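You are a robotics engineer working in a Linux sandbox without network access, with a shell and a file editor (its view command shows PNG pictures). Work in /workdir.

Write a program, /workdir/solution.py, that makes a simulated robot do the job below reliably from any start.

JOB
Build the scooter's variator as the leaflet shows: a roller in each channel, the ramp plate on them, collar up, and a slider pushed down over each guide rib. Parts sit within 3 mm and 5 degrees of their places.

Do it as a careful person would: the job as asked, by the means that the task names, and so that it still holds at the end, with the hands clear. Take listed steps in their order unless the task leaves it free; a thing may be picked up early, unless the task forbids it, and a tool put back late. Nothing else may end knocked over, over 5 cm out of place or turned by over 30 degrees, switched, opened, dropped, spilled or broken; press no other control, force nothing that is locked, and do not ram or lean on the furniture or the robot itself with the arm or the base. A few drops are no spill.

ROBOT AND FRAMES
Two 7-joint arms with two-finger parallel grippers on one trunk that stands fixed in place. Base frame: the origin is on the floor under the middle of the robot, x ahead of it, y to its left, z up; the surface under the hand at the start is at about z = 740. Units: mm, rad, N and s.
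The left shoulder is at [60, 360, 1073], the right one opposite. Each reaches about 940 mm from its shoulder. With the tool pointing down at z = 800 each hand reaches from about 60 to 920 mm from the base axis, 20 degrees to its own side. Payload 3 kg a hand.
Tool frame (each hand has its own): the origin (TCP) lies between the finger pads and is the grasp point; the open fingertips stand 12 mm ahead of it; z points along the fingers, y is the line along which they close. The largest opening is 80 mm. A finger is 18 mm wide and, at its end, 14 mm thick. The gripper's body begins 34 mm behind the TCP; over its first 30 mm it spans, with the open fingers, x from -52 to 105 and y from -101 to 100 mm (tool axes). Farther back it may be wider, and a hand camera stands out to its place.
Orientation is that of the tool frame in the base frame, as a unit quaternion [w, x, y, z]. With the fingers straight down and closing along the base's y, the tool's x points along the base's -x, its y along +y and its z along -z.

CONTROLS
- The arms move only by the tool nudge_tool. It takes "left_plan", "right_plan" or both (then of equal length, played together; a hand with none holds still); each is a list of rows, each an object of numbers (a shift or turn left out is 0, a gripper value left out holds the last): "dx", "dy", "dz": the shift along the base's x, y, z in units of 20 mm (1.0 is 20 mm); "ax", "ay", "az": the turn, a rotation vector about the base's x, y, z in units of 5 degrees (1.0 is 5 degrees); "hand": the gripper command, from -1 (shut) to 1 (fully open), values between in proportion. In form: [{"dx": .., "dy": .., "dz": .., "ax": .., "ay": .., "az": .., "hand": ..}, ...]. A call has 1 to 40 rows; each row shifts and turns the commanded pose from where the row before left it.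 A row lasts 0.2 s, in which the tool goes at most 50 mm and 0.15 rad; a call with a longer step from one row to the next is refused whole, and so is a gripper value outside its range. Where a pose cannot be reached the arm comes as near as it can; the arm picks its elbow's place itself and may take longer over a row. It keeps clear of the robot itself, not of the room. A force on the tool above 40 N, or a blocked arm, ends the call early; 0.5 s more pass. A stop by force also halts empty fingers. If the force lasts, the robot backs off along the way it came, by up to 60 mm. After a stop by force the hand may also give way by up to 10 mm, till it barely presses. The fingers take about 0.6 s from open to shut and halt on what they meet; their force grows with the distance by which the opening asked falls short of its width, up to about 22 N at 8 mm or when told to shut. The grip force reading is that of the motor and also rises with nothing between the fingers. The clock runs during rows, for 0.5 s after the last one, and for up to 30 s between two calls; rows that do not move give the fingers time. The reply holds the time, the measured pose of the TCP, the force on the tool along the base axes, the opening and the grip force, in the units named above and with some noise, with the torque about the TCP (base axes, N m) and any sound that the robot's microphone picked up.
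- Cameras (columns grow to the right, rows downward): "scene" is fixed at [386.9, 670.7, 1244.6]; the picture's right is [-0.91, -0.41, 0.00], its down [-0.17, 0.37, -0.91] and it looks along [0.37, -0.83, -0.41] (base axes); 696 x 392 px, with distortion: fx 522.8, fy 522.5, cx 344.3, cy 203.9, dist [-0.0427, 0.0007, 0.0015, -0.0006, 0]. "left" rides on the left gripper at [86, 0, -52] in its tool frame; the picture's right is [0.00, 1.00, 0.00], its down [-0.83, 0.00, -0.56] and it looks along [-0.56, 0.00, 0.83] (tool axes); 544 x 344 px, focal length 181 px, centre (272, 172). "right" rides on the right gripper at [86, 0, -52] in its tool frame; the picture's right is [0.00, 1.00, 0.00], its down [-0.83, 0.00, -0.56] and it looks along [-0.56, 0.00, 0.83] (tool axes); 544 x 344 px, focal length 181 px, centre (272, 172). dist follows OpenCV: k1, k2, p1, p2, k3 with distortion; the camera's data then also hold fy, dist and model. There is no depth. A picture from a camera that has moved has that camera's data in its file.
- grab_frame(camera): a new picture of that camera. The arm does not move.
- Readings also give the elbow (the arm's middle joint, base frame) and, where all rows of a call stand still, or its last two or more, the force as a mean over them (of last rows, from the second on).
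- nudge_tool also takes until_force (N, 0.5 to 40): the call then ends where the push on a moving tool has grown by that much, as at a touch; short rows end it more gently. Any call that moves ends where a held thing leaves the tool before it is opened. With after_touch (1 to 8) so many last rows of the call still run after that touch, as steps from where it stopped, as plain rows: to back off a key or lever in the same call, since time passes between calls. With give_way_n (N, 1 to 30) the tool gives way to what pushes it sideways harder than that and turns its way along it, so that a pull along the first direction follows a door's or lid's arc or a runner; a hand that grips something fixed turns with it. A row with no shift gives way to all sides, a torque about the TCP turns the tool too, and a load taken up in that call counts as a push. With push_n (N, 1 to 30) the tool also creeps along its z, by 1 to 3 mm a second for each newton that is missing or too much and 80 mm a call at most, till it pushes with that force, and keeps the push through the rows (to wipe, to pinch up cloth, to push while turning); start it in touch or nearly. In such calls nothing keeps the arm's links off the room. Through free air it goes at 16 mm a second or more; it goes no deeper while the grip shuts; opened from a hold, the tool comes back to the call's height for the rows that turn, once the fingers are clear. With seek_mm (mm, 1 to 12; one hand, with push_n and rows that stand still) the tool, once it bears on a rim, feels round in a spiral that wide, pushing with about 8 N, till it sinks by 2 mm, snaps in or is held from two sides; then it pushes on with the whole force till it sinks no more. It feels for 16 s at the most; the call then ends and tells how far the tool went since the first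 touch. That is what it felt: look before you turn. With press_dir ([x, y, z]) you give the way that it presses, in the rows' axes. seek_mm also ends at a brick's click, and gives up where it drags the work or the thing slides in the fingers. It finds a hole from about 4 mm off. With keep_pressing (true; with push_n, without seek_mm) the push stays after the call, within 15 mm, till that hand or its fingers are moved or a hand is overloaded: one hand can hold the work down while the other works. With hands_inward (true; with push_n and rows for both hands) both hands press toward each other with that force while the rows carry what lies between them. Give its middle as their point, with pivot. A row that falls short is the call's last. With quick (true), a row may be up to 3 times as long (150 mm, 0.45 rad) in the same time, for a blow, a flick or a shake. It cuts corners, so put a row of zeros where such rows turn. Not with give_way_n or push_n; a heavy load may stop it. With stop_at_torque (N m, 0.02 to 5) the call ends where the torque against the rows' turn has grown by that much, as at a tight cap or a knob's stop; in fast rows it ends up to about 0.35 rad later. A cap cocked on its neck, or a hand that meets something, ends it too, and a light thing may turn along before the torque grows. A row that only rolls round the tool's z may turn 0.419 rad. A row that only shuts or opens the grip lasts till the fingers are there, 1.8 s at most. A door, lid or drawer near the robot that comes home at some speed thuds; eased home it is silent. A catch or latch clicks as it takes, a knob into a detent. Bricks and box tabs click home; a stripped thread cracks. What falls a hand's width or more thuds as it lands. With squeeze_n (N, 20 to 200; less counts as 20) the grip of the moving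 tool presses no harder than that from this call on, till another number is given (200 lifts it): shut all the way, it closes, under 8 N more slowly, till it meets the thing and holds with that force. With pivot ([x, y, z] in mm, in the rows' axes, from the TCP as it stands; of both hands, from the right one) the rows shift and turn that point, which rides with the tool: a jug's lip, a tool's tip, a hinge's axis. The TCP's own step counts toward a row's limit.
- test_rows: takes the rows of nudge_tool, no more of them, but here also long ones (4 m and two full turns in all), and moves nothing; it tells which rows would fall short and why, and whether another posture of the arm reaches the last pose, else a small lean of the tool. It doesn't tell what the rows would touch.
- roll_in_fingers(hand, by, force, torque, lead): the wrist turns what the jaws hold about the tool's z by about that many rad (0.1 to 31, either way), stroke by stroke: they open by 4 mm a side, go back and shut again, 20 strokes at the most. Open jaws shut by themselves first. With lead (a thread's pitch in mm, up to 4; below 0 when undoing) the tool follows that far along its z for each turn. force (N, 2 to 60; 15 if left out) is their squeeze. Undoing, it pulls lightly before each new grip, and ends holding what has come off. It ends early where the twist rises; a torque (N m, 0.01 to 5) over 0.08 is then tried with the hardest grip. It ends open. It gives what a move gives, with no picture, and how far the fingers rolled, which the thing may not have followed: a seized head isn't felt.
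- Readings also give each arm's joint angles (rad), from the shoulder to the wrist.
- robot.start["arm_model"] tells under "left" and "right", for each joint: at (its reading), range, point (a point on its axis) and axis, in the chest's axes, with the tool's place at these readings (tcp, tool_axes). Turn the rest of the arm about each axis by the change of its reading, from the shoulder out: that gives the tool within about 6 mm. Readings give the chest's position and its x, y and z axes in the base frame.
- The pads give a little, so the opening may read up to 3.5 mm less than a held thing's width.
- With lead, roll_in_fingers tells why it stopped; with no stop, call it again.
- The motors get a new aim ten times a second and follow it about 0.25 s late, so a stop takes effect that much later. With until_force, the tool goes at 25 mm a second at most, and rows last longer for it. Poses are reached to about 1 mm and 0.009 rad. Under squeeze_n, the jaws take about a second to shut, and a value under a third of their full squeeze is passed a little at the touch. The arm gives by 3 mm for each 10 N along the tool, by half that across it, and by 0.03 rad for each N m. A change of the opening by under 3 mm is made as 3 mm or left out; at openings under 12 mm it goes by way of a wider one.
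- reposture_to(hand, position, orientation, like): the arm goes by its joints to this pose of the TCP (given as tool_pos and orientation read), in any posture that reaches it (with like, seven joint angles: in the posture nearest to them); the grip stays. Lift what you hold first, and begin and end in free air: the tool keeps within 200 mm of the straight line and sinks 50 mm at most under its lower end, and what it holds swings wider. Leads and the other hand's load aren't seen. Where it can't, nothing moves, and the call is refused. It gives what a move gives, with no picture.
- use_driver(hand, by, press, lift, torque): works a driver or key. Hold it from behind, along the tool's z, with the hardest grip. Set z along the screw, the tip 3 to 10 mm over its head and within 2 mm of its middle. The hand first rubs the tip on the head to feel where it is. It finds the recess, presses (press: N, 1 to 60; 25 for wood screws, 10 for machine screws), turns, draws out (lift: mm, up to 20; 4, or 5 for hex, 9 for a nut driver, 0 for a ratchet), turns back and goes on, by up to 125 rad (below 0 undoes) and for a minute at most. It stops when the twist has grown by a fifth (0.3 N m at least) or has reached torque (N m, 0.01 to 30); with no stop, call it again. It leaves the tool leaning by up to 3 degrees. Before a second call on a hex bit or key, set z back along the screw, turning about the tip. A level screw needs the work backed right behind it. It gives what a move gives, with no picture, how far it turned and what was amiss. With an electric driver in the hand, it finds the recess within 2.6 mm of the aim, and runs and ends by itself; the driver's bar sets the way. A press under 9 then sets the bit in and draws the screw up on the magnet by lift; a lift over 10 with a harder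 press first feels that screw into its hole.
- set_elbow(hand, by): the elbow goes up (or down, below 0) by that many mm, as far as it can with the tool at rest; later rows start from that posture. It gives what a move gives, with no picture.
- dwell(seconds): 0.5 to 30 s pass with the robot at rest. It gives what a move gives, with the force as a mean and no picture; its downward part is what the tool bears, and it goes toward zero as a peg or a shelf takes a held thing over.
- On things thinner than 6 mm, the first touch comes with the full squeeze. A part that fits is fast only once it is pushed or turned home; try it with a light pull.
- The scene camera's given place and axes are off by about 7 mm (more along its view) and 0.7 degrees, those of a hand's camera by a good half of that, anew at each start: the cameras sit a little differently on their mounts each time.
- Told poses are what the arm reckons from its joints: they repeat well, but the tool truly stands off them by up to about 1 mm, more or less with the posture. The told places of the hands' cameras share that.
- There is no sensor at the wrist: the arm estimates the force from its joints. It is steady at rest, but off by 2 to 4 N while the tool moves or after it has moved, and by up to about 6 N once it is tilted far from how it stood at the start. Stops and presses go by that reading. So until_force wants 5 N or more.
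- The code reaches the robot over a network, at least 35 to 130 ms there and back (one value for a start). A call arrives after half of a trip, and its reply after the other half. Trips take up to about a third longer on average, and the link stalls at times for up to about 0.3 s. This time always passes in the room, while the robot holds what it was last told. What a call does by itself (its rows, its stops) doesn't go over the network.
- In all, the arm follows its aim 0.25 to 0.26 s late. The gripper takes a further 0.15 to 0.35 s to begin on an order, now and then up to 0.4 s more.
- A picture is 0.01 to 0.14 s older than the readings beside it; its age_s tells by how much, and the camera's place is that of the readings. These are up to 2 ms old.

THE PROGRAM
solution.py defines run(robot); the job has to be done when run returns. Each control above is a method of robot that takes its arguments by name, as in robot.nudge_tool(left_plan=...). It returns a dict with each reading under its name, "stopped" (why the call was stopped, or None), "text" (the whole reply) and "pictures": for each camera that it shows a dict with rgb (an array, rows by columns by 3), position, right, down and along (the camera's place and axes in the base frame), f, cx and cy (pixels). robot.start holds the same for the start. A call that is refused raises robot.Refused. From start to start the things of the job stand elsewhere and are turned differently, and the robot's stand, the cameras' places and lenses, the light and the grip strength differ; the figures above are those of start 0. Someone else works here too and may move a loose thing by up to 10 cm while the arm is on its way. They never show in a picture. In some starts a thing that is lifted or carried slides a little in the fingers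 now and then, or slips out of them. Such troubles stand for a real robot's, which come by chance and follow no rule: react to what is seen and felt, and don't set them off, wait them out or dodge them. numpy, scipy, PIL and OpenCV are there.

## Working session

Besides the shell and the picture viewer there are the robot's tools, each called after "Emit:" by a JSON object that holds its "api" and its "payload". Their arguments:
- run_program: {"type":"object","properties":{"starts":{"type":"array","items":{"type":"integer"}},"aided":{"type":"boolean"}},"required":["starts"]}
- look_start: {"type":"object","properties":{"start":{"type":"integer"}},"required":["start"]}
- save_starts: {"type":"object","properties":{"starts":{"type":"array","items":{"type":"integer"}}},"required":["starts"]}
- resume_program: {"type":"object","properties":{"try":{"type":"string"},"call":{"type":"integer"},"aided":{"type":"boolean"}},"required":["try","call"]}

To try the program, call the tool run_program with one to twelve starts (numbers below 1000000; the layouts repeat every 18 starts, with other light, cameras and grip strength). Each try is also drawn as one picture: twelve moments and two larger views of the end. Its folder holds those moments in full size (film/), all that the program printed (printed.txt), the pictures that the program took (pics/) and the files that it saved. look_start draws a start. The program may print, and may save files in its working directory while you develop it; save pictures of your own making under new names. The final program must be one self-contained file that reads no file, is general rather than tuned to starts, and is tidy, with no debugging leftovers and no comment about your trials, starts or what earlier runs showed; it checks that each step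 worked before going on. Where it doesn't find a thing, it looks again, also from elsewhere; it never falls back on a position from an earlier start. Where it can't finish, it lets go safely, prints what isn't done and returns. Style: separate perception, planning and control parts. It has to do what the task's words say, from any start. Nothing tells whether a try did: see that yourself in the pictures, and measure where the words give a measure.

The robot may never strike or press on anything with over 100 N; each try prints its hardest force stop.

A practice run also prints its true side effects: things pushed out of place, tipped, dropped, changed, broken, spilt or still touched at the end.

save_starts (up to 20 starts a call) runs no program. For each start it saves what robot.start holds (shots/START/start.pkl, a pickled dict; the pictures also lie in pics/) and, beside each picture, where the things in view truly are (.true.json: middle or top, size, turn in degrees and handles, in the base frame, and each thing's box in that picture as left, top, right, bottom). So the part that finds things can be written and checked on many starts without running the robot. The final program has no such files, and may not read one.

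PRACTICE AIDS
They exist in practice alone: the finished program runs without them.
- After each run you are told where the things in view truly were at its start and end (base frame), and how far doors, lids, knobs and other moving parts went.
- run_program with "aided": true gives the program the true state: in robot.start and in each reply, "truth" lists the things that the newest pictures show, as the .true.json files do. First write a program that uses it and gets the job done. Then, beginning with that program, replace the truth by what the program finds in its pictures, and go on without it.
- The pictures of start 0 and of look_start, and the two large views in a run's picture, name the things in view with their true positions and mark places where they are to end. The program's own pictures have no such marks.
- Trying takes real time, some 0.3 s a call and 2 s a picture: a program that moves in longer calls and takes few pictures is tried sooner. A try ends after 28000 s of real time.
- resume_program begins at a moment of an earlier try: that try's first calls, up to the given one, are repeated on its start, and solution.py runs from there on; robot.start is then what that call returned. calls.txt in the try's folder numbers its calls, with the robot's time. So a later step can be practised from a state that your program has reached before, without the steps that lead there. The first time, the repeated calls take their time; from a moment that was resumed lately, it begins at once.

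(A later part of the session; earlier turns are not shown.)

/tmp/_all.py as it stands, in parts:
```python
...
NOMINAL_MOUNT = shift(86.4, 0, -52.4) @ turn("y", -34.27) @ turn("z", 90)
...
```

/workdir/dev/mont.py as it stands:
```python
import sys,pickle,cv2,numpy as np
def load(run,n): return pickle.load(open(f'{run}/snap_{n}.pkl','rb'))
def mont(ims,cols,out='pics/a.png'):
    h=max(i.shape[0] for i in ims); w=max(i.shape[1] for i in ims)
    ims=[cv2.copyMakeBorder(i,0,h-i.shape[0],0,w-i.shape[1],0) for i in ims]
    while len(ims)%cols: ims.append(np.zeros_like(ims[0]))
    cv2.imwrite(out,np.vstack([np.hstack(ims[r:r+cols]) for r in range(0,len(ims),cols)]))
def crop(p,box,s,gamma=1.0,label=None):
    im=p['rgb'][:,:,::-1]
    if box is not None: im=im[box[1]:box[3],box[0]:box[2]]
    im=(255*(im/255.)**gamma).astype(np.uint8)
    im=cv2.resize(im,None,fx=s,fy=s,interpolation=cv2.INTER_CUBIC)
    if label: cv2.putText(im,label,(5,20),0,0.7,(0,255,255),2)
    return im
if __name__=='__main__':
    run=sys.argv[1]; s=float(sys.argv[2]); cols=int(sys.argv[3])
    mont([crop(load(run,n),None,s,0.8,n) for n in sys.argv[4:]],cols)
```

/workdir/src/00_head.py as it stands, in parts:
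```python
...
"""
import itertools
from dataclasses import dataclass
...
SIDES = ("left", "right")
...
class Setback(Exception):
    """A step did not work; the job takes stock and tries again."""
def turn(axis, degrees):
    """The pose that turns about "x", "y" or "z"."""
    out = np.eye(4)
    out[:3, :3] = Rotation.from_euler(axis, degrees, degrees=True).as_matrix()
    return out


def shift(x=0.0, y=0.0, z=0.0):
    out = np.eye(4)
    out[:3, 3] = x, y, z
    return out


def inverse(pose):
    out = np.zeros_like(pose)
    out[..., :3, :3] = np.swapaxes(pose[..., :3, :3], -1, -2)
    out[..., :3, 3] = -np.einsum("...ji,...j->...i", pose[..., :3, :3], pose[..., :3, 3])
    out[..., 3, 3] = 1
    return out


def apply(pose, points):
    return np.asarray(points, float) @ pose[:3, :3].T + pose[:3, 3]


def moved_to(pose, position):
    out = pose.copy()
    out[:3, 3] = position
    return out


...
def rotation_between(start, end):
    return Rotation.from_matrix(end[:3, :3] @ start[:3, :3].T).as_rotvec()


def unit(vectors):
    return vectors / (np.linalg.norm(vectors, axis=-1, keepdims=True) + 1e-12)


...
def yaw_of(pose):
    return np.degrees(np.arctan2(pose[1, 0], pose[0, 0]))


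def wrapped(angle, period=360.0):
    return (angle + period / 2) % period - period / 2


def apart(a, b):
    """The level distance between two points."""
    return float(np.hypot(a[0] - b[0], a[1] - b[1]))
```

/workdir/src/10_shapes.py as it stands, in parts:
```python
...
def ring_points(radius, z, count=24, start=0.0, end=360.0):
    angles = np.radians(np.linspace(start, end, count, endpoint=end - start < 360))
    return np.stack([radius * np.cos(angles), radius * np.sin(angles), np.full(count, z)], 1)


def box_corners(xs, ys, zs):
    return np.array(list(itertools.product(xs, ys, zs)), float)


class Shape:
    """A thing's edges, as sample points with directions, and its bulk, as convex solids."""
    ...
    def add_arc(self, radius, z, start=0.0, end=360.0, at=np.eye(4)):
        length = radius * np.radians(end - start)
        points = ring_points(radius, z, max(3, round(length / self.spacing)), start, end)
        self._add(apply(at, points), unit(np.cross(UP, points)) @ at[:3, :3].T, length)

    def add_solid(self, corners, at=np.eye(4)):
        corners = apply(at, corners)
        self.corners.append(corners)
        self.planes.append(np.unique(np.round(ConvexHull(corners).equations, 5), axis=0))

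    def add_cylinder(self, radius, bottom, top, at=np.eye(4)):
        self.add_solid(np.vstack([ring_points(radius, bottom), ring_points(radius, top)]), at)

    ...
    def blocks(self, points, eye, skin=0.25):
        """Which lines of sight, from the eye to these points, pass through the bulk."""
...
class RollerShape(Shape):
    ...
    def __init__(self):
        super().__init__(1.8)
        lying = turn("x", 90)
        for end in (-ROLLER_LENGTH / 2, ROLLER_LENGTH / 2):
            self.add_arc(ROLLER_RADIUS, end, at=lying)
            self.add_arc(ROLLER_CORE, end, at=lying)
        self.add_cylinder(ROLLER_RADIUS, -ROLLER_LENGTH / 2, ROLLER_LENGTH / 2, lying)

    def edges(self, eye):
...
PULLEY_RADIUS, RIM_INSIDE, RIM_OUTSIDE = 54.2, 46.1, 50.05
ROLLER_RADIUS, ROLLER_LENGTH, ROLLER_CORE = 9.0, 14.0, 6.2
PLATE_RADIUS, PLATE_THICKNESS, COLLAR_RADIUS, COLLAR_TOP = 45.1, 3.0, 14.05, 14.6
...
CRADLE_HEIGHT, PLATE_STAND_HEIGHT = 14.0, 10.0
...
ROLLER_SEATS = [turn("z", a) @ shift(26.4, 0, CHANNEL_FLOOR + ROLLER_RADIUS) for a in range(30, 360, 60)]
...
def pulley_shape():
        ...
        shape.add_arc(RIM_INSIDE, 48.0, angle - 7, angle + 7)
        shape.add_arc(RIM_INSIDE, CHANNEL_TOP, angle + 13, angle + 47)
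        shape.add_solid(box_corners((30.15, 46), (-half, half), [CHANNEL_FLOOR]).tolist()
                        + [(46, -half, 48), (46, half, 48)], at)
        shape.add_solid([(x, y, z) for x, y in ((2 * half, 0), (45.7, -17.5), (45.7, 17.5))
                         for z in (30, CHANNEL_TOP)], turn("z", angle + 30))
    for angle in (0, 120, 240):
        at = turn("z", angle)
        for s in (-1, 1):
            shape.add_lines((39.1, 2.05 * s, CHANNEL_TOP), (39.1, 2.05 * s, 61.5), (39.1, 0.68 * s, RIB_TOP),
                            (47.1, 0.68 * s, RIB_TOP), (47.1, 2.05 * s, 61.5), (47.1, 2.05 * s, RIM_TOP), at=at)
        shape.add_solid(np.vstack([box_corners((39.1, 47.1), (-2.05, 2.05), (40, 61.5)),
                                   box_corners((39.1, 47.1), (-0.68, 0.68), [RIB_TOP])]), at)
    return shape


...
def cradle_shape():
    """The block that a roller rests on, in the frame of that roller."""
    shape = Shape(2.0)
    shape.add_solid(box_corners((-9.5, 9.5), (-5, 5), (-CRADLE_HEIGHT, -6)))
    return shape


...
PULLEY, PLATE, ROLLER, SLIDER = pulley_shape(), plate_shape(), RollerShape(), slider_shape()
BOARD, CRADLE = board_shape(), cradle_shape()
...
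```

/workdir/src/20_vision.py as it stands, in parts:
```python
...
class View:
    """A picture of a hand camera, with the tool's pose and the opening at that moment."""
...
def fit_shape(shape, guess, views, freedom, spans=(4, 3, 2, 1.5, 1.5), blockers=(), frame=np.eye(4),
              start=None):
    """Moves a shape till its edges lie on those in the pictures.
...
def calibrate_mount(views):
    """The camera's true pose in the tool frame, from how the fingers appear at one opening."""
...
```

View /workdir/pics/a.png

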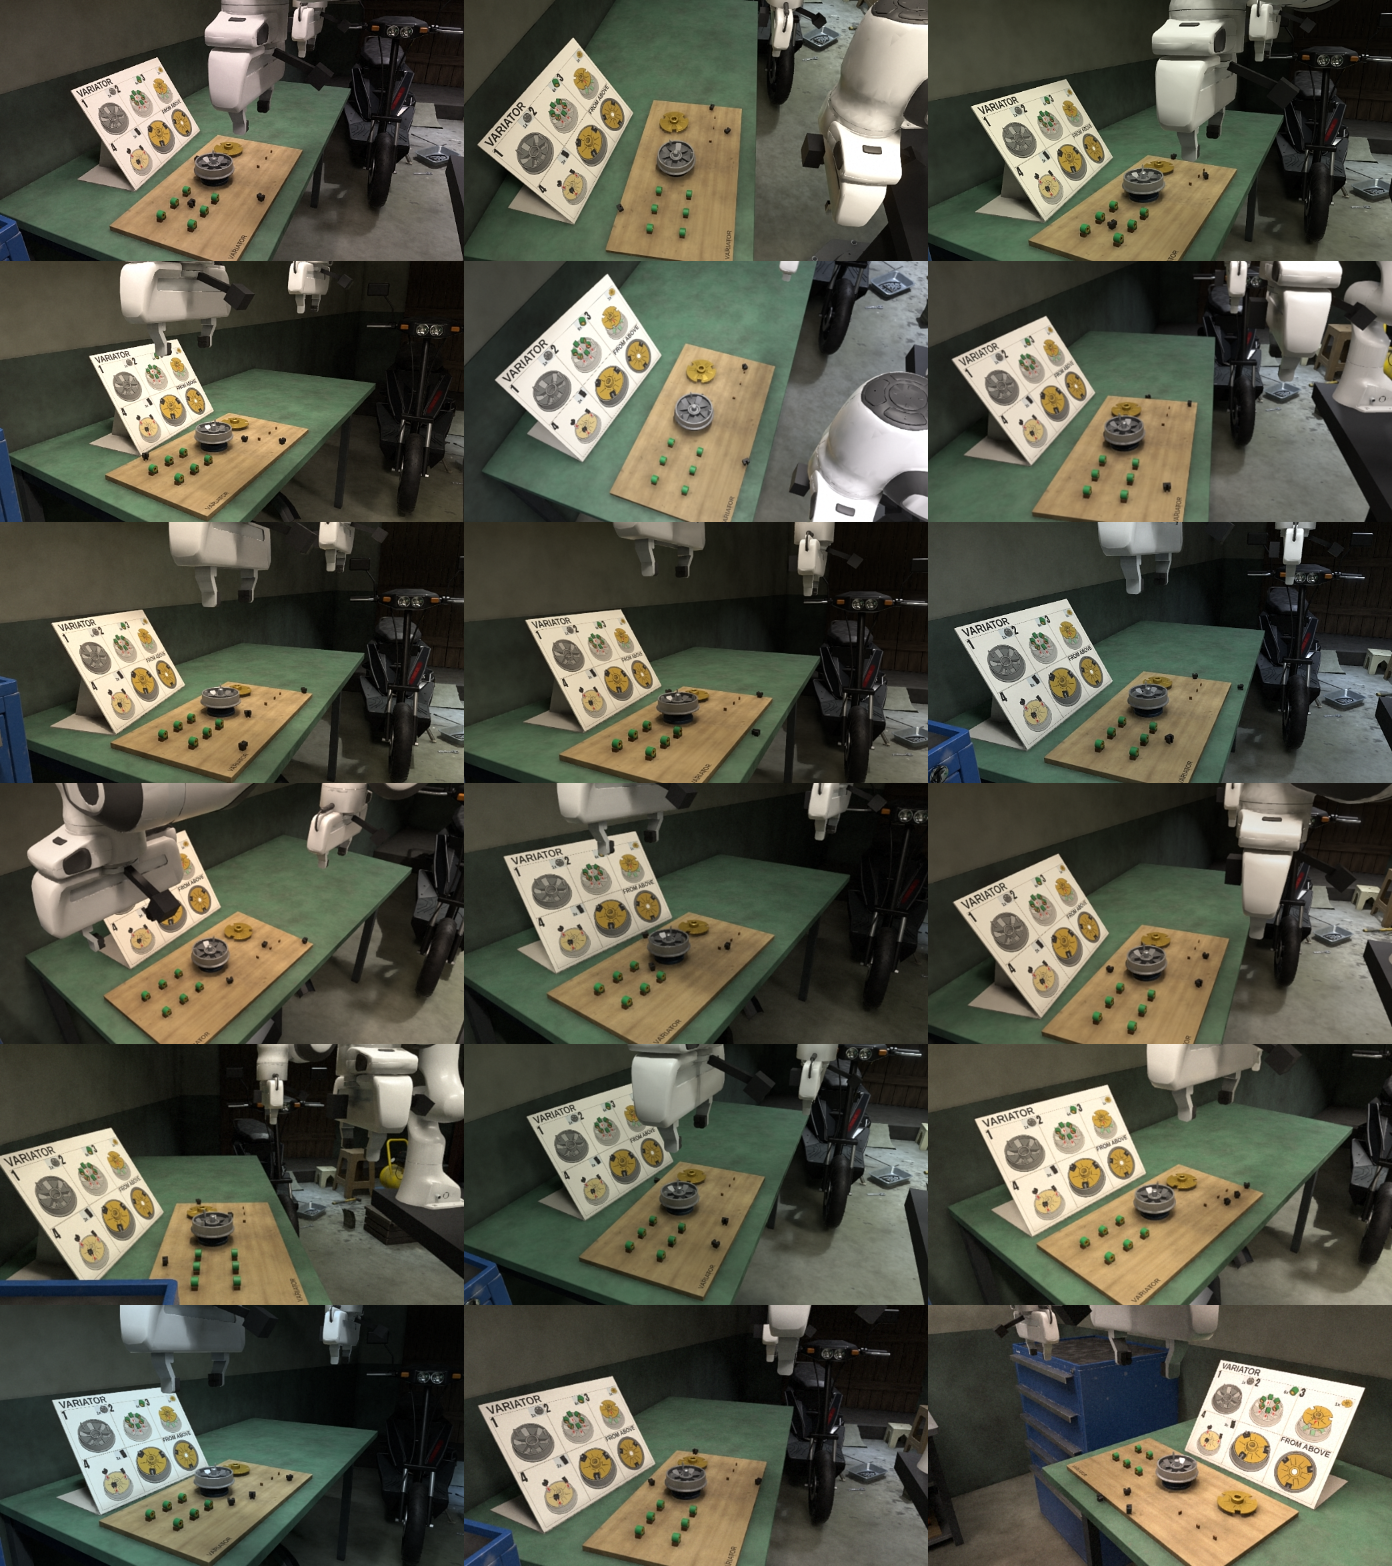

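```bash
cd /workdir; python3 - <<'EOF'
import re
s=open('src/10_shapes.py').read()
s=s.replace("ROLLER_RADIUS, ROLLER_LENGTH, ROLLER_CORE = 9.0, 14.0, 6.2","ROLLER_RADIUS, ROLLER_LENGTH, ROLLER_CORE = 9.0, 14.0, 6.6")
s=s.replace("""        for end in (-ROLLER_LENGTH / 2, ROLLER_LENGTH / 2):
            self.add_arc(ROLLER_RADIUS, end, at=lying)
            self.add_arc(ROLLER_CORE, end, at=lying)
        self.add_cylinder(ROLLER_RADIUS, -ROLLER_LENGTH / 2, ROLLER_LENGTH / 2, lying)
""","""        for s in (-1, 1):
            self.add_arc(ROLLER_RADIUS - 0.2, s * (ROLLER_LENGTH / 2 - 0.3), at=lying)
            self.add_arc(ROLLER_CORE, s * (ROLLER_LENGTH / 2 - 0.1), at=lying)
        self.add_cylinder(ROLLER_RADIUS - 0.2, 0.2 - ROLLER_LENGTH / 2, ROLLER_LENGTH / 2 - 0.2, lying)
""")
s=s.replace("box_corners((-9.5, 9.5), (-5, 5), (-CRADLE_HEIGHT, -6))","box_corners((-9.8, 9.8), (-6, 6), (-CRADLE_HEIGHT, -6))")
open('src/10_shapes.py','w').write(s)
EOF
cat > src/50_planning.py <<'EOF'


# --------------------------------------------------------------------------------------
# Planning: reach and clearance
# --------------------------------------------------------------------------------------

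SHOULDERS = {"left": np.array([60.0, 360, 1073]), "right": np.array([60.0, -360, 1073])}
TWIST_MIDDLE, TWIST_RANGE = {"left": -45.0, "right": 45.0}, 152.0
FLANGE_BACK, WRIST_OFFSET, WRIST_REACH, REACH_MARGIN = 207.0, 88.0, 719.4, 8.0
FINGERTIP, FINGER_PLAY = 12.0, 6.0


def tool_pose(position, roll, lean=0.0):
    """Roll is the heading that the camera looks toward; a lean above 0 lowers the camera's side."""
    return shift(*position) @ turn("z", roll) @ turn("y", -lean) @ np.diag([-1.0, 1, -1, 1])


def lean_of(tools):
    return np.degrees(np.arctan2(-tools[..., 2, 0], -tools[..., 2, 2]))


def flange_of(tools):
    return tools[..., :3, 3] - FLANGE_BACK * tools[..., :3, 2]


def heading_to(side, points):
    ahead = points - SHOULDERS[side]
    return np.degrees(np.arctan2(ahead[..., 1], ahead[..., 0]))


def twist_of(side, tools):
    """How far the last joint is from the middle of its range."""
    roll = np.degrees(np.arctan2(-tools[..., 0, 1], tools[..., 1, 1]))
    return wrapped(roll - heading_to(side, flange_of(tools)) - TWIST_MIDDLE[side])


def spare_reach(side, tools):
    ahead = flange_of(tools) - SHOULDERS[side]
    depth = np.sum(ahead * tools[..., :3, 2], -1)
    across = np.linalg.norm(ahead - depth[..., None] * tools[..., :3, 2], axis=-1)
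    return WRIST_REACH - np.hypot(depth, across - WRIST_OFFSET)


def posture_cost(side, tools):
    """How awkward these tool poses are for an arm; infinite where it cannot take them."""
    spare, twist = spare_reach(side, tools), np.abs(twist_of(side, tools))
    cost = np.maximum(0, 30 - spare) / 30 + np.maximum(0, twist - 120) / 30
    return np.where((spare > REACH_MARGIN) & (twist < TWIST_RANGE), cost, np.inf)


def skin_points(corners, spacing):
    """Points spread over the hull of these corners."""
    points = []
    for a, b, c in corners[ConvexHull(corners).simplices]:
        count = int(2 * np.linalg.norm([b - a, c - a, c - b], axis=1).max() / spacing) + 1
        u, v = np.nonzero(np.add.outer(np.arange(count + 1), np.arange(count + 1)) <= count)
        points.append(a + np.outer(u / count, b - a) + np.outer(v / count, c - a))
    points = np.vstack([corners, *points])
    return points[np.unique(np.round(points / spacing), axis=0, return_index=True)[1]]


def hand_body_points():
    """The palm with its cable box, the camera with its bracket, and the wrist, in the tool frame."""
    solids = ([box_corners((-18, 18), (-101, 101), [-34]), box_corners((-26, 26), (-103, 103), [-50]),
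               box_corners((-33, 33), (-104, 104), [-100])],
              [box_corners((-52, -20), (-17, 17), (-39, -75))],
              [box_corners((77, 91), (-16, 16), [-39]), box_corners((20, 105), (-16, 16), (-62, -80))],
              [ring_points(50, -100), ring_points(62, -150), ring_points(62, -200)])
    return np.vstack([skin_points(np.vstack(solid), spacing) for solid, spacing in zip(solids, (9, 7, 7, 30))])


@functools.lru_cache(None)
def finger_points(narrowest, widest):
    """What the fingers sweep between two openings: their tips, and the rest of them."""
    inner, outer = narrowest / 2, widest / 2
    tip = skin_points(np.vstack([box_corners((-8.8, 8.8), (inner, outer + 14.6), (-6, 9.5)),
                                 box_corners((-6, 6), (inner, outer + 14.6), [FINGERTIP])]), 2.0)
    rest = skin_points(np.vstack([box_corners((-9, 9), (inner + 8, outer + 15.5), [-6]),
                                  box_corners((-10.5, 10.5), (inner + 11, outer + 25.5), (-23, -34))]), 5.0)
    return tuple(np.vstack([points, points * [1, -1, 1]]) for points in (tip, rest))


HAND_BODY = hand_body_points()


class Terrain:
    """The height of everything that stands about, on a grid of 1 mm."""

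    CORNER, CELLS = np.array([250.0, -800.0]), (1000, 1600)

    def __init__(self, things, beneath=None):
        self.heights = np.zeros(self.CELLS, np.float32) if beneath is None else beneath.heights.copy()
        self.widened = {}
        for shape, pose in things:
            for corners, planes in zip(shape.corners, shape.planes):
                self._stamp(apply(pose, corners), planes @ inverse(pose))

    def _stamp(self, corners, planes):
        low = np.clip(np.floor(corners[:, :2].min(0) - self.CORNER), 0, self.CELLS).astype(int)
        high = np.clip(np.ceil(corners[:, :2].max(0) - self.CORNER) + 1, 0, self.CELLS).astype(int)
        x, y = np.ix_(*(np.arange(a, b) + c for a, b, c in zip(low, high, self.CORNER)))
        top = np.full((x.size, y.size), corners[:, 2].max())
        bottom = np.full(top.shape, corners[:, 2].min())
        for a, b, c, d in planes:
            level = (0.3 * np.hypot(a, b) - d - a * x - b * y) / (c if abs(c) > 1e-6 else 1e-6)
            if c > -1e-6:
                top = np.minimum(top, level)
            else:
                bottom = np.maximum(bottom, level)
        patch = self.heights[low[0]:high[0], low[1]:high[1]]
        np.maximum(patch, np.where(top >= bottom, top, 0), out=patch)

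    def height(self, points, radius=0):
        """The greatest height within that radius of each point."""
        if radius not in self.widened:
            disc = cv2.getStructuringElement(cv2.MORPH_ELLIPSE, (2 * radius + 1,) * 2)
            self.widened[radius] = cv2.dilate(self.heights, disc)
        i, j = (np.clip(np.rint(points[..., k] - self.CORNER[k]), 0, self.CELLS[k] - 1).astype(int)
                for k in (0, 1))
        return self.widened[radius][i, j]

    def room_under(self, poses, points, radius):
        """How far these points, placed at each of the poses, are above the terrain."""
        rooms = [np.zeros(0)]
        for first in range(0, len(poses), 200):
            some = poses[first:first + 200]
            places = points @ np.swapaxes(some[:, :3, :3], 1, 2) + some[:, None, :3, 3]
            rooms.append((places[..., 2] - self.height(places, radius)).min(1))
        return np.concatenate(rooms)

    def room_for_hand(self, tools, narrowest, widest, radius=1):
        """How far the hand could go down from each pose, with that much room beside the fingertips."""
        tips, fingers = finger_points(round(narrowest), round(widest))
        room = self.room_under(tools, HAND_BODY, radius + 5) - 3
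        for points, more in ((fingers, 2), (tips, 0)):
            open_ones = room > -40
            room[open_ones] = np.minimum(room[open_ones], self.room_under(tools[open_ones], points, radius + more))
        return room


def crossing(side, start, end):
    """Tool poses from start to end that keep the wrist in reach and its last joint in range."""
    ends = np.array([start, end])
    flanges, twists, leans = flange_of(ends), twist_of(side, ends), lean_of(ends)
    count = int(max(np.linalg.norm(flanges[1] - flanges[0]) / 30, apart(start[:3, 3], end[:3, 3]) / 30,
                    abs(twists[1] - twists[0]) / 7, abs(leans[1] - leans[0]) / 7)) + 1
    poses = []
    for share in np.linspace(0, 1, count + 1)[1:-1]:
        mix = np.array([1 - share, share])
        flange = mix @ flanges
        pose = tool_pose(flange, heading_to(side, flange) + TWIST_MIDDLE[side] + mix @ twists, mix @ leans)
        pose = pose @ shift(z=FLANGE_BACK)
        pose[2, 3] = mix @ ends[:, 2, 3]
        poses.append(pose)
    return np.array([start, *poses, end])


def plan_path(side, start, end, terrain, gaps, load=None, margin=10.0):
    """Up, across and down again, no higher than the hand and the points of its load need."""
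    poses = crossing(side, start, end)
    dense = np.concatenate([poses] + [shift(*(share * (b - a)[:3, 3])) @ a[None]
                                      for a, b in zip(poses, poses[1:]) for share in (0.33, 0.67)])
    room = terrain.room_for_hand(dense, min(gaps), max(gaps), radius=8)
    if load is not None:
        room = np.minimum(room, terrain.room_under(dense, load, 8))
    if room.min() >= margin:
        return [poses[1:]]
    level = (dense[:, 2, 3] + margin - room)[room < margin].max()
    poses[:, 2, 3] = np.maximum(poses[:, 2, 3], level)
    return [poses[:1], poses[1:], end[None]]


def plan_looks(target, terrain, things, sides, gap, heights=(75, 95, 125, 165), baseline=70.0):
    """An arm and two tool poses, side by side, from which its camera sees the target closely."""
    tools, costs = [], []
    for roll, lean, height, ahead in itertools.product(range(0, 360, 20), (0, -15, -30, 12), heights, (0.45, 0.9)):
        if ahead < 0.5 or lean > -20:
            camera = shift(*target) @ turn("z", roll) @ shift(-height * ahead, 0, height)
            tool = tool_pose(camera[:3, 3], roll, lean) @ shift(*-NOMINAL_MOUNT[:3, 3])
            tools.append([tool @ shift(y=s * baseline / 2) for s in (-1, 1)])
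            costs.append(height * np.hypot(1, ahead) / 30 + abs(lean) / 30)
    tools = np.array(tools)
    room = terrain.room_for_hand(tools.reshape(-1, 4, 4), gap, gap, radius=6).reshape(-1, 2).min(1)
    costs = np.where(room > 8, costs, np.inf)
    options = [(cost + extra + posture_cost(side, pair).sum() + abs(twist_of(side, pair[0]) + TWIST_MIDDLE[side]) / 150,
                side, pair)
               for side, extra in sides.items() for cost, pair in zip(costs, tools) if np.isfinite(cost)]
    around = target + ring_points(9, -3, 6)
    for cost, side, pair in sorted(options, key=lambda option: option[0]):
        if not np.isfinite(cost):
            break
        eyes = (pair @ NOMINAL_MOUNT)[:, :3, 3]
        if not any(shape.blocks(apply(inverse(pose), around), apply(inverse(pose), eye)).any()
                   for shape, pose in things for eye in eyes):
            return side, pair
    raise Setback("no place to look from")
EOF
cat > src/55_routes.py <<'EOF'


# --------------------------------------------------------------------------------------
# Planning: grasps, and the routes that take a part to its seat
# --------------------------------------------------------------------------------------

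@dataclass
class Grasps:
    """Ways to hold a part at one width."""
    width: float
    tools: np.ndarray       # the tool's poses in the part's frame
    costs: np.ndarray


def pad_cover(tool, face):
    """The area of a face, given as points of 1 mm2 each, that lies under the pad."""
    x, _, z = apply(inverse(tool), face).T
    return np.sum((np.abs(x) < 8.5) & (z < FINGERTIP - 0.3) & (z > -6) & (np.abs(x) + z < 17.7))


def grasps_across(width, frame, face, angles, depths, offsets=(0,), least=40):
    """Grasps that close along the y of frame, turned about it; face is what the pads press on, in that frame."""
    tools, costs = [], []
    for angle, depth, offset in itertools.product(angles, depths, offsets):
        tool = turn("y", angle) @ tool_pose((offset, 0, FINGERTIP - depth), 0)
        cover = pad_cover(tool, face)
        if cover >= least:
            tools += [frame @ tool, frame @ tool @ turn("z", 180)]
            costs += [150 / cover + abs(offset) / 10] * 2
    return Grasps(width, np.array(tools), np.array(costs))


def face_points(half_width, half_height, centre=0.0, round_off=False):
    x, z = np.meshgrid(np.arange(0.5 - half_width, half_width), np.arange(0.5 - half_height, half_height))
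    points = np.stack([x, 0 * x, z + centre], -1).reshape(-1, 3)
    return points[np.hypot(x, z).ravel() < half_width] if round_off else points


def joined(groups):
    return Grasps(groups[0].width, np.concatenate([g.tools for g in groups]), np.concatenate([g.costs for g in groups]))


AROUND = np.arange(0, 360, 7.5)
GRASPS = {
    "roller": [grasps_across(ROLLER_LENGTH, np.eye(4), face_points(8.5, 8.5, round_off=True), [0],
                             (-4, -3, -2, -1, 1), (0, -3, 3, -5, 5, -6.5, 6.5), least=30),
               grasps_across(2 * ROLLER_RADIUS, turn("z", 90), face_points(7, 3), AROUND, (3, 6))],
    "plate": [joined([grasps_across(2 * COLLAR_RADIUS, shift(z=9.5) @ turn("z", heading), face_points(5, 5),
                                    np.arange(-24, 25, 6), (1, 3.5)) for heading in range(0, 180, 15)])],
    "slider": [grasps_across(17, shift(z=4.25), face_points(6, 4), AROUND, (0.5, 2, 3.2, 5.5, 8)),
               grasps_across(12, shift(z=4.25) @ turn("z", 90), face_points(8.5, 4), AROUND, (0.5, 3, 5.5, 8))]}

# The turns that leave a part looking the same.
ROLLER_TURNS = np.array([turn("z", end) @ turn("y", a) for end in (0, 180) for a in range(0, 360, 5)])
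LIKENESSES = {"roller": ROLLER_TURNS, "plate": np.array([turn("z", a) for a in (0, 120, 240)]),
              "slider": np.eye(4)[None]}


@dataclass
class Leg:
    """One carry: which arm takes the part how, and where it puts it."""
    side: str
    width: float
    grasp: np.ndarray           # the tool in the part's frame
    likeness: np.ndarray        # the turn of the part, where it lies, that the grasp refers to
    target: np.ndarray          # the part's pose when it is let go
    cost: float


class Access:
    """What each grasp of a part at one pose costs each arm."""

    def __init__(self, kind, pose, terrain, wanted=None, least_room=0.8):
        self.kind, self.pose = kind, pose
        self.costs, self.likenesses = {}, {}
        for number, grasps in enumerate(GRASPS[kind]):
            tools = (pose @ LIKENESSES[kind])[:, None] @ grasps.tools[None]
            lean = np.abs(lean_of(tools))
            usable = (np.abs(tools[..., 2, 1]) < 0.1) & (lean < 53)
            if wanted is not None:
                usable &= wanted[number]
            postures = {side: posture_cost(side, tools[usable]) for side in SIDES}
            in_reach = np.isfinite(np.minimum(*postures.values()))
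            shared = np.full(len(in_reach), np.inf)
            shared[in_reach] = self._crowding(tools[usable][in_reach], grasps.width, terrain, least_room)
            for side in SIDES:
                costs = np.full(usable.shape, np.inf)
                costs[usable] = postures[side] + shared + lean[usable] / 30 + (lean[usable] / 25) ** 2
                self.costs[side, number], self.likenesses[side, number] = costs.min(0), costs.argmin(0)

    @staticmethod
    def _crowding(tools, width, terrain, least_room):
        room = terrain.room_for_hand(tools, width, width + FINGER_PLAY)
        costs = np.where(room > least_room, np.maximum(0, 2 - room) / 2, np.inf)
        free = np.isfinite(costs)
        costs[free] += 1.0 * (terrain.room_for_hand(tools[free], width, width + FINGER_PLAY, 3) < least_room)
        return costs

    def usable(self):
        return [np.isfinite(np.minimum(self.costs["left", n], self.costs["right", n]))
                for n in range(len(GRASPS[self.kind]))]

    def leg_to(self, other):
        """The best carry from here to the other pose, or None."""
        best = None
        for (side, number), costs in self.costs.items():
            grasps = GRASPS[self.kind][number]
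            total = costs + other.costs[side, number] + grasps.costs
            i = total.argmin()
            if np.isfinite(total[i]) and (best is None or total[i] < best.cost):
                turns = LIKENESSES[self.kind]
                best = Leg(side, grasps.width, grasps.tools[i], turns[self.likenesses[side, number][i]],
                           other.pose @ turns[other.likenesses[side, number][i]], float(total[i]))
        return best
EOF
sed -i 's/^import itertools/import functools\nimport itertools/' src/00_head.py
cat > dev/t2.py <<'EOF'
from lib import *
import time
t=time.time(); print(len(HAND_BODY),[len(p) for p in finger_points(14,20)],[[len(g.tools) for g in G] for G in GRASPS.values()])
BENCH=Shape(10); BENCH.add_solid(box_corners((545,1300),(-900,900),(700,740)))
for yp in (-150,-100,-50,0,50):
    P=shift(769,yp,754)@turn('z',180)
    R=[shift(x,yp+y,768)@turn('z',90) for x in (719,799) for y in (95,150,205)]
    base=Terrain([(BENCH,np.eye(4)),(BOARD,shift(744,yp,754)@turn('z',90)),(PULLEY,P)]+[(CRADLE,r) for r in R])
    t=time.time()
    src=[Access('roller',r,Terrain([(ROLLER,q) for q in R if q is not r],base)) for r in R]
    t1=time.time()-t
    for full in (0,1):
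        dst=[Access('roller',P@s@shift(1.2,0,6),Terrain([(ROLLER,P@q) for q in ROLLER_SEATS if q is not s and full],base)) for s in ROLLER_SEATS]
        print(yp,full,round(t1,1))
        for a in src:
            print('   ',' | '.join('%s %4.1f %3d %3d'%(l.side[0],l.cost,lean_of(a.pose@l.likeness@l.grasp),lean_of(l.target@l.grasp)) if l else '   ---        ' for l in [a.leg_to(b) for b in dst]))
print(l.grasp if (l:=src[0].leg_to(dst[0])) else 0)
EOF
cd dev; python3 t2.py
```

```text
1224 [862, 234] [[66, 192], [432], [480, 384]]
-150 0 0.9
    r  4.3   0   0 | r  4.1   0   0 | r  3.9   0   0 | r  4.0  -5   0 | r  4.2  -5   0 | r  4.3   0   0
    r  4.2   0   0 | r  4.0   0   0 | r  3.8   0   0 | r  3.8   0   0 | r  4.0   0   0 | r  4.2   0   0
    r  4.4   5   0 | r  4.2   5   0 | r  3.9   0   0 | r  3.9   0   0 | r  4.1   0   0 | r  4.4   5   0
    r  8.4   5   5 | r  8.3   5   0 | r  7.2   5   0 | r  7.2   5   0 | r  7.3   5   0 | r  7.4   5   5
    r 11.0 -40   5 | r 10.3 -40   0 | r  9.1 -40   0 | r  9.1 -40   0 | r  9.3 -40   0 | r 10.0 -40   5
       ---         |    ---         | l  9.8   5  40 |    ---         |    ---         |    ---        
-150 1 0.9
    r  6.8   0   5 | r  6.8   0   5 | r  6.8   0   5 | r  7.1  -5   0 | r  7.0  -5  -5 | r  6.8   0   5
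    r  6.8   0   5 | r  6.8   0   5 | r  6.8   0  -5 | r  6.9   0   0 | r  6.8   0  -5 | r  6.8   0  -5
    r  7.0   5   5 | r  7.0   5   5 | r  6.9   0  -5 | r  7.0   0  -5 | r  6.9   0  -5 | r  6.9   0  -5
    r  9.9   5  -5 | r  9.7   5   0 | r  8.7   5   0 | r  8.7   5   0 | r  8.7   5   0 | r  9.0   5  -5
    r 13.1 -40  -5 | r 13.0 -40  -5 | r 12.1 -40  -5 | r 12.2 -40  -5 | r 12.1 -40  -5 | r 12.1 -40  -5
       ---         |    ---         |    ---         |    ---         |    ---         |    ---        
-100 0 0.9
    r  4.3   0   0 | r  4.1   0   0 | r  3.9   0   0 | r  4.0  -5   0 | r  4.2  -5   0 | r  4.3   0   0
    r  4.4   5   0 | r  4.2   5   0 | r  3.8   0   0 | r  3.9   0   0 | r  4.0   0   0 | r  4.4   5   0
    r  5.3   9   0 | r  5.1   9   0 | r  4.7  10   0 | r  4.7  10   0 | r  4.9  10   0 | r  5.3   9   0
       ---         |    ---         | l 11.2  25 -24 |    ---         |    ---         |    ---        
       ---         |    ---         | l  8.6   5  29 |    ---         |    ---         |    ---        
       ---         |    ---         | l  7.9   0  30 |    ---         |    ---         |    ---        
-100 1 0.9
    r  6.8   0   5 | r  6.8   0   5 | r  6.9   0   0 | r  7.2  -5   0 | r  7.0  -5  -5 | r  6.8   0   5
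    r  7.0   5   5 | r  7.0   5   5 | r  6.9   0   0 | r  7.0   0   0 | r  6.8   0  -5 | r  6.8   0  -5
    r  7.9   9   5 | r  7.9   9   5 | r  7.8   9   0 | r  7.8  10   0 | r  7.6  10  -5 | r  7.7   9  -5
       ---         |    ---         |    ---         |    ---         |    ---         |    ---        
       ---         |    ---         |    ---         |    ---         |    ---         |    ---        
       ---         |    ---         |    ---         |    ---         |    ---         |    ---        
-50 0 0.9
    r  4.5   0   0 | r  4.3   0   0 | r  4.4   0   0 | r  4.9  -5   0 | r  4.7  -5   0 | r  4.5   0   0
    r  5.2   9   0 | r  5.0   9   0 | r  5.0   5   0 | r  5.3   5   0 | r  5.1   5   0 | l  4.9   0   0
    r  6.7  24   0 | r  6.5  24   0 | l  5.8   0  15 | r  7.3  19   5 | r  7.3  19   5 | l  4.9   0   0
       ---         | l  8.9  10  19 | l  6.9  10  15 | l  8.9   9  29 |    ---         | l  6.0   9   0
       ---         | l  8.2   0  19 | l  6.2   0  15 | l  8.2   0  29 |    ---         | l  5.3   0   0
       ---         | l  7.9   0  19 | l  5.8   0  15 | l  7.8   0  29 |    ---         | l  4.9   0   0
-50 1 0.9
    r  7.0   0   5 | r  7.0   0   5 | r  7.4   0   0 | r  8.1  -5   0 | r  7.6  -5   0 | l  6.9   0   5
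    r  7.8   9   5 | r  7.8   9   5 | r  8.1   5   0 | r  8.4   5   0 | r  7.9   5   0 | l  6.9   0   5
    r  9.3  24   5 | r  9.3  24   5 | r  9.8  25   0 | r 10.8  25   0 | r  9.3  19  -5 | l  6.9   0   5
       ---         |    ---         |    ---         |    ---         |    ---         | l  8.1  10   5
       ---         |    ---         |    ---         |    ---         |    ---         | l  7.4   0   5
       ---         |    ---         |    ---         |    ---         |    ---         | l  6.9   0   5
0 0 1.0
    l  4.4   0   0 | l  5.2   0   5 | l  5.3   0  15 | l  5.4   0  14 | l  4.3   0   0 | l  4.2   0   0
    l  4.4   0   0 | l  5.2   0   5 | l  5.3   0  15 | l  5.4   0  14 | l  4.3   0   0 | l  4.2   0   0
    l  4.4   0   0 | l  5.2   0   5 | l  5.3   0  15 | l  5.4   0  14 | l  4.3   0   0 | l  4.2   0   0
    l  5.0   9   0 | l  5.6   0   5 | l  5.7   0  15 | l  5.8   0   5 | l  4.9   9   0 | l  4.8   9   0
    l  4.4   0   0 | l  5.2   0   5 | l  5.3   0  15 | l  5.4   0  14 | l  4.3   0   0 | l  4.2   0   0
    l  4.4   0   0 | l  5.2   0   5 | l  5.3   0  15 | l  5.4   0  14 | l  4.3   0   0 | l  4.2   0   0
0 1 1.0
    l  6.8   0  -5 |    ---         |    ---         |    ---         | l  6.9   0   5 | l  6.8   0   5
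    l  6.8   0  -5 |    ---         |    ---         |    ---         | l  6.9   0   5 | l  6.8   0   5
    l  6.8   0  -5 |    ---         |    ---         |    ---         | l  6.9   0   5 | l  6.8   0   5
    l  7.2   0  -5 |    ---         |    ---         |    ---         | l  7.4   5   5 | l  7.3   5   5
    l  6.8   0  -5 |    ---         |    ---         |    ---         | l  6.9   0   5 | l  6.8   0   5
    l  6.8   0  -5 |    ---         |    ---         |    ---         | l  6.9   0   5 | l  6.8   0   5
50 0 1.1
    l  4.2   0   0 | l  4.2   0   0 | l  4.5   0   0 | l  4.2   0   0 | l  4.0   0   0 | l  4.2   0   0
    l  4.2   0   0 | l  4.2   0   0 | l  4.5   0   0 | l  4.2   0   0 | l  4.0   0   0 | l  4.2   0   0
    l  4.2   0   0 | l  4.2   0   0 | l  4.5   0   0 | l  4.2   0   0 | l  4.0   0   0 | l  4.2   0   0
    l  4.6   5   0 | l  4.2   0   0 | l  4.5   0   0 | l  4.2   0   0 | l  4.5   9   0 | l  4.6   5   0
    l  4.2   0   0 | l  4.2   0   0 | l  4.5   0   0 | l  4.2   0   0 | l  4.0   0   0 | l  4.2   0   0
    l  4.2   0   0 | l  4.2   0   0 | l  4.5   0   0 | l  4.2   0   0 | l  4.0   0   0 | l  4.2   0   0
50 1 1.1
    l  6.8   0  -5 | l  7.1   0   0 | l  7.6   0   0 | l  7.3   0   0 | l  6.8   0   5 | l  6.8   0   5
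    l  6.8   0  -5 | l  7.1   0   0 | l  7.6   0   0 | l  7.3   0   0 | l  6.8   0   5 | l  6.8   0   5
    l  6.8   0  -5 | l  7.1   0   0 | l  7.6   0   0 | l  7.3   0   0 | l  6.8   0   5 | l  6.8   0   5
    l  6.8   0  -5 | l  7.1   0   0 | l  7.6   0   0 | l  7.3   0   0 | l  7.0   5   5 | l  7.0   5   5
    l  6.8   0  -5 | l  7.1   0   0 | l  7.6   0   0 | l  7.3   0   0 | l  6.8   0   5 | l  6.8   0   5
    l  6.8   0  -5 | l  7.1   0   0 | l  7.6   0   0 | l  7.3   0   0 | l  6.8   0   5 | l  6.8   0   5
[[-1.   0.   0.  -6.5]
 [ 0.   1.   0.   0. ]
 [ 0.   0.  -1.  15. ]
 [ 0.   0.   0.   1. ]]
```

```bash
cd /workdir; cat > src/70_control.py <<'EOF'


# --------------------------------------------------------------------------------------
# Control
# --------------------------------------------------------------------------------------

ROW_KEYS, MOST_ROWS, ROW_TURN = ("dx", "dy", "dz", "ax", "ay", "az"), 40, 0.14


class Arm:
    """One arm with its gripper and its camera."""

    def __init__(self, robot, side):
        self.robot, self.side, self.readings = robot, side, robot.start
        self.aim, self.mount = self.pose, NOMINAL_MOUNT

    @property
    def pose(self):
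        w, x, y, z = self.readings[f"{self.side}_orientation"]
        pose = shift(*self.readings[f"{self.side}_tool_pos"])
        pose[:3, :3] = Rotation.from_quat([x, y, z, w]).as_matrix()
        return pose

    @property
    def gap(self):
        return self.readings[f"{self.side}_finger_gap"]

    @property
    def force(self):
        return np.array(self.readings[f"{self.side}_ft_force"])

    def rows_through(self, poses, step):
        rows, last = [], self.aim
        for pose in poses:
            slide, spin = pose[:3, 3] - last[:3, 3], rotation_between(last, pose)
            count = int(max(np.linalg.norm(slide) / step, np.linalg.norm(spin) / ROW_TURN)) + 1
            rows += [dict(zip(ROW_KEYS, np.r_[slide / 20, np.degrees(spin) / 5] / count)) for _ in range(count)]
            last = pose
        return rows

    def play(self, rows, **options):
        """Plays the rows, and tells why they were stopped if they were."""
        for first in range(0, len(rows), MOST_ROWS):
            self.readings = self.robot.nudge_tool(**{f"{self.side}_plan": rows[first:first + MOST_ROWS]}, **options)
            if self.readings["stopped"]:
                self.aim = self.pose
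                return self.readings["stopped"]
        return None

    def move(self, *poses, step=35.0, **options):
        rows = self.rows_through(poses, step) + [{}]
        self.aim = poses[-1]
        return self.play(rows, **options)

    def follow(self, stretches):
        """Goes through free air along stretches of poses, halting at the end of each."""
        rows = []
        for poses in stretches:
            rows += self.rows_through(poses, 35.0) + [{}]
            self.aim = poses[-1]
        goal = self.aim
        stopped = self.play(rows)
        if stopped or np.linalg.norm((self.pose - goal)[:3, 3]) > 4:
            self.aim = self.pose
            raise Setback(f"the {self.side} arm did not get there ({stopped or 'out of reach'})")

    def rise(self, height, step=6.0, **options):
        return self.move(shift(z=height) @ self.aim, step=step, **options)

    def settle_at(self, goal, tolerance):
        """Comes to the goal, and hunts about it till it is that exact along the closing line."""
        bias = np.zeros(3)
        for wander in (0, 0, 0.6, -0.6, 0.3, -0.9, 0.9, -0.3):
            self.move(shift(*(bias + wander * unit(goal[:3, 0] * [1, 1, 0]))) @ goal, step=6.0)
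            miss = (goal - self.pose)[:3, 3]
            if abs(miss @ goal[:3, 1]) <= tolerance and np.linalg.norm(miss) < 1.3:
                return
            bias += 0.6 * miss

    def open_to(self, gap):
        self.play([{"hand": gap / 40 - 1}, {}, {}])

    def shut(self):
        self.play([{"hand": -1.0}, {}, {}])

    def look(self):
        self.readings = self.robot.dwell(seconds=0.5)
        picture = self.robot.grab_frame(camera=self.side)["pictures"][self.side]
        axes = np.eye(4)
        axes[:3, :3] = Rotation.from_matrix(np.transpose([picture[k] for k in ("right", "down", "along")])).as_matrix()
        return View(picture, moved_to(axes @ inverse(NOMINAL_MOUNT), self.pose[:3, 3]), self.gap, self.mount)
EOF
cat > dev/hook.py <<'EOF'


# ---- development only ----
import pickle, time, re
def desc(T):
    return np.round(T[:3,3],1).tolist(),np.round(Rotation.from_matrix(T[:3,:3]).as_euler('ZYX',degrees=True),1).tolist()
class Spy:
    def __init__(s, robot):
        s._r = robot; s.start = robot.start; s.Refused = robot.Refused; s.n = 0; s.log = open('trace.txt', 'w'); s.truth = {}
    def __getattr__(s, name):
        f = getattr(s._r, name)
        def call(**kw):
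            r = f(**kw); s.n += 1
            if name in ('nudge_tool',):
                for side in SIDES:
                    if side + '_plan' in kw:
                        rows = kw[side + '_plan']
                        d = [round(20 * sum(q.get(k, 0) for q in rows), 1) for k in ('dx', 'dy', 'dz')]
                        hand = [round((q['hand'] + 1) * 40, 1) for q in rows if 'hand' in q]
                        extra = [l for l in r['text'].split('\n') if not re.match(r'(time|left|right|chest)[ _:]', l)]
                        s.log.write(f"  #{s.n} t{r['time']} {side[0]} n{len(rows)} d{[float(x) for x in d]} {hand or ''} { {k: v for k, v in kw.items() if 'plan' not in k} or ''} -> {r[side + '_tool_pos']} F{r[side + '_ft_force']} gap {r[side + '_finger_gap']} {r[side + '_finger_force']} {r['stopped'] or ''} {extra or ''}\n")
            if name == 'test_rows': s.log.write(f"  #{s.n} test {r['text'][:200]}\n")
            if r.get('truth') and name == 'grab_frame': s.truth = r['truth']
            s.log.flush()
            return r
        return call
SPY = [None]
def note(*a):
    SPY[0].log.write(' '.join(str(x) for x in a) + '\n'); SPY[0].log.flush()
_look = Arm.look
def _spy_look(self):
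    v = _look(self)
    n = SPY[0].n
    pickle.dump(dict(png=cv2.imencode('.png', v.rgb)[1], f=v.focal, cx=v.centre[0], cy=v.centre[1], tool=v.tool, gap=v.gap, mount=v.mount, side=self.side, truth=SPY[0].truth), open(f'view_{n:03d}.pkl', 'wb'))
    note(f'  #{n} look', self.side, np.round(v.tool[:3,3],1), 'roll %.0f lean %.0f' % (yaw_of(v.tool @ turn('y',180)), lean_of(v.tool)), 'F', self.force, 'gap', self.gap)
    return v
Arm.look = _spy_look
EOF
cat > dev/e7.py <<'EOF'
BENCH=Shape(10); BENCH.add_solid(box_corners((545,1300),(-900,900),(700,740)))
LEAF=Shape(10); LEAF.add_solid(np.vstack([box_corners((935,1200),(-500,500),[740]),box_corners((1130,1200),(-500,500),[1010])]))
SH={'roller':ROLLER,'plate':PLATE,'slider':SLIDER}
def run(robot):
    robot=SPY[0]=Spy(robot)
    arms={s:Arm(robot,s) for s in SIDES}
    yp=-50
    P=shift(769,yp,754)@turn('z',180)
    R=[shift(x,yp+y,768)@turn('z',90) for x in (719,799) for y in (95,150,205)]
    plate=shift(804,yp-165,764)@turn('z',100)
    S=[shift(762,84,762.5)@turn('z',179),shift(860,-117,762.5)@turn('z',4),shift(620,-4,762.5)@turn('z',-111)]
    ground=Terrain([(BENCH,np.eye(4)),(LEAF,np.eye(4)),(BOARD,shift(744,yp,754)@turn('z',90))]+[(CRADLE,r) for r in R])
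    loose=[('roller',r) for r in R]+[('plate',plate)]+[('slider',s) for s in S]
    seated=[]
    def things(wo=None): return [(PULLEY,P)]+[(sh,P@q) for sh,q in seated]+[(SH[k],p) for k,p in loose if p is not wo]
    def travel(arm,goal,load=None):
        for o in arms.values():
            if o is not arm and o.pose[0,3]>460: travel0(o,tool_pose((450,330*(1 if o.side=='left' else -1),1000),0))
        travel0(arm,goal,load)
    def travel0(arm,goal,load=None):
        arm.follow(plan_path(arm.side,arm.aim,goal,Terrain(things(),ground),[arm.gap],load))
    for s,a in arms.items():
        a.open_to(40); V=[]
        sg=1 if s=='left' else -1
        for p,r in (((650,sg*150+yp,900),0),((700,sg*60+yp,860),-30*sg),((680,sg*100+yp,840),-60*sg)):
            travel(a,tool_pose(p,r)); V.append(a.look())
        a.mount,sup=calibrate_mount(V); note('mount',desc(inverse(NOMINAL_MOUNT)@a.mount),sup)
        for v in V: v.mount=a.mount
        f=fit_shape(PULLEY,P,V,(3,3,3,FIXED,FIXED,3)); note('pulley',desc(f.pose),f.support); P=f.pose
    def pick(kind,pose,leg,seat_freedom):
        arm=arms[leg.side]; T=pose@leg.likeness@leg.grasp
        travel(arm,shift(z=25)@T); arm.open_to(leg.width+FINGER_PLAY)
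        v=arm.look()
        f=fit_shape(SH[kind],pose,[v],(3,3,.3,FIXED,FIXED,4),(5,4,3,2,1.5,1.5),things(pose)); note('found',kind,desc(f.pose),round(f.support,2))
        T=f.pose@leg.likeness@leg.grasp
        arm.move(shift(z=12)@T,step=6); arm.settle_at(shift(z=12)@T,.5)
        arm.rise(-12,step=3,until_force=8)
        arm.shut()
        held=inverse(arm.pose)@f.pose@leg.likeness
        note('held',desc(held),'planned',desc(inverse(leg.grasp)))
        h=inverse(leg.grasp); h[[0,2],3]=held[[0,2],3]
        loose[:]=[x for x in loose if x[1] is not pose]
        arm.rise(30,step=6)
        v=arm.look(); f=fit_shape(SH[kind],v.tool@h,[v],(2,2,.3,3,3,3),frame=v.tool); note('in hand',desc(inverse(v.tool)@f.pose),round(f.support,2))
        return arm,h
    free=list(range(6))
    for ri,si in ((3,2),(4,1),(5,5),(2,0),(1,3),(0,4)):
        pose=R[ri]; ter=Terrain(things(pose),ground); rel=ROLLER_SEATS[si]@shift(1.2,0,6)
        leg=Access('roller',pose,ter).leg_to(Access('roller',P@rel,ter))
        note('== roller',ri,si,leg and (leg.side,leg.cost,desc(leg.grasp)))
        if leg is None: continue
        rel=inverse(P)@leg.target
        arm,h=pick('roller',pose,leg,None)
        travel(arm,shift(z=25)@P@rel@inverse(h),apply(h,ROLLER.corners[0]))
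        for up in (5,5):
            v=arm.look()
            f=fit_shape(PULLEY,P,[v],(2,2,2,FIXED,FIXED,3),blockers=things()[1:]+[(ROLLER,v.tool@h)]); P=f.pose; note('pulley',desc(P),round(f.support,2))
            g=fit_shape(ROLLER,v.tool@h,[v],(2,2,.3,3,3,3),frame=v.tool); note('in hand',desc(inverse(v.tool)@g.pose),round(g.support,2))
            arm.settle_at(shift(z=up)@P@rel@inverse(h),.25)
        arm.rise(-5,step=1)
        note('miss',np.round((inverse(P@rel@inverse(h))@arm.pose)[:3,3],2))
        arm.open_to(20); arm.rise(30)
        v=arm.look()
        g=fit_shape(ROLLER,P@ROLLER_SEATS[si],[v],(2,2,2,3,3,3),blockers=things()); note('seated',desc(inverse(P@ROLLER_SEATS[si])@g.pose),round(g.support,2))
        seated.append((ROLLER,ROLLER_SEATS[si]))
    pickle.dump(dict(P=P,mounts={s:a.mount for s,a in arms.items()}),open('state.pkl','wb'))
    note('== plate')
    ter=Terrain(things(plate),ground); rel=shift(z=PLATE_SEAT)
    leg=Access('plate',plate,ter).leg_to(Access('plate',P@rel,ter)); note(leg.side,leg.cost,desc(leg.grasp))
    rel=inverse(P)@leg.target
    arm,h=pick('plate',plate,leg,None)
    travel(arm,shift(z=45)@P@rel@inverse(h),apply(h,ring_points(45,0)))
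    v=arm.look()
    f=fit_shape(PULLEY,P,[v],(2,2,2,FIXED,FIXED,3),blockers=things()[1:]+[(PLATE,v.tool@h)]); P=f.pose; note('pulley',desc(P),round(f.support,2))
    g=fit_shape(PLATE,v.tool@h,[v],(2,2,.3,3,3,3),frame=v.tool); note('in hand',desc(inverse(v.tool)@g.pose),round(g.support,2))
    arm.settle_at(shift(z=17)@P@rel@inverse(h),.4); arm.look()
    arm.rise(-13,step=2,until_force=8)
    arm.rise(-8,step=.7,until_force=6)
    note('miss',np.round((inverse(P@rel@inverse(h))@arm.pose)[:3,3],2))
    arm.look()
    arm.open_to(40); arm.rise(30); v=arm.look()
    g=fit_shape(PLATE,P@rel,[v],(2,2,2,3,3,3),blockers=things()[:1]); note('seated',desc(inverse(P)@g.pose),round(g.support,2))
    seated.append((PLATE,inverse(P)@g.pose))
    for pose,si in ((S[2],0),(S[0],2),(S[1],1)):
        ter=Terrain(things(pose),ground); rel=SLIDER_SEATS[si]
        leg=Access('slider',pose,ter).leg_to(Access('slider',P@shift(z=1)@rel,ter))
        note('== slider',si,leg and (leg.side,leg.cost,desc(leg.grasp)))
        if leg is None: continue
        arm,h=pick('slider',pose,leg,None)
        travel(arm,shift(z=40)@P@rel@inverse(h),apply(h,np.vstack(SLIDER.corners)))
        v=arm.look()
        f=fit_shape(PULLEY,P,[v],(2,2,2,FIXED,FIXED,3),blockers=things()[1:]+[(SLIDER,v.tool@h)]); P=f.pose; note('pulley',desc(P),round(f.support,2))
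        arm.settle_at(shift(z=22)@P@rel@shift(-2.5)@inverse(h),.4); arm.look()
        arm.rise(-11,step=1.5,until_force=8)
        arm.move(P@rel@shift(2.2)@inverse(P@rel)@arm.aim,step=1)
        arm.look()
        for i in range(8):
            arm.rise(-2,step=1)
            note('miss',np.round((inverse(P@rel)@arm.pose@h)[:3,3],2))
        arm.look()
        arm.open_to(25); arm.rise(30); v=arm.look()
        g=fit_shape(SLIDER,P@rel,[v],(2,2,2,3,3,3),blockers=things()); note('seated',desc(inverse(P@rel)@g.pose),round(g.support,2))
        seated.append((SLIDER,rel))
    travel(arm,tool_pose((450,330*(1 if arm.side=='left' else -1),1000),0))
EOF
cat src/[0-7]*.py dev/hook.py dev/e7.py > solution.py; python3 -c "import solution"
```

```text
(no output)
```

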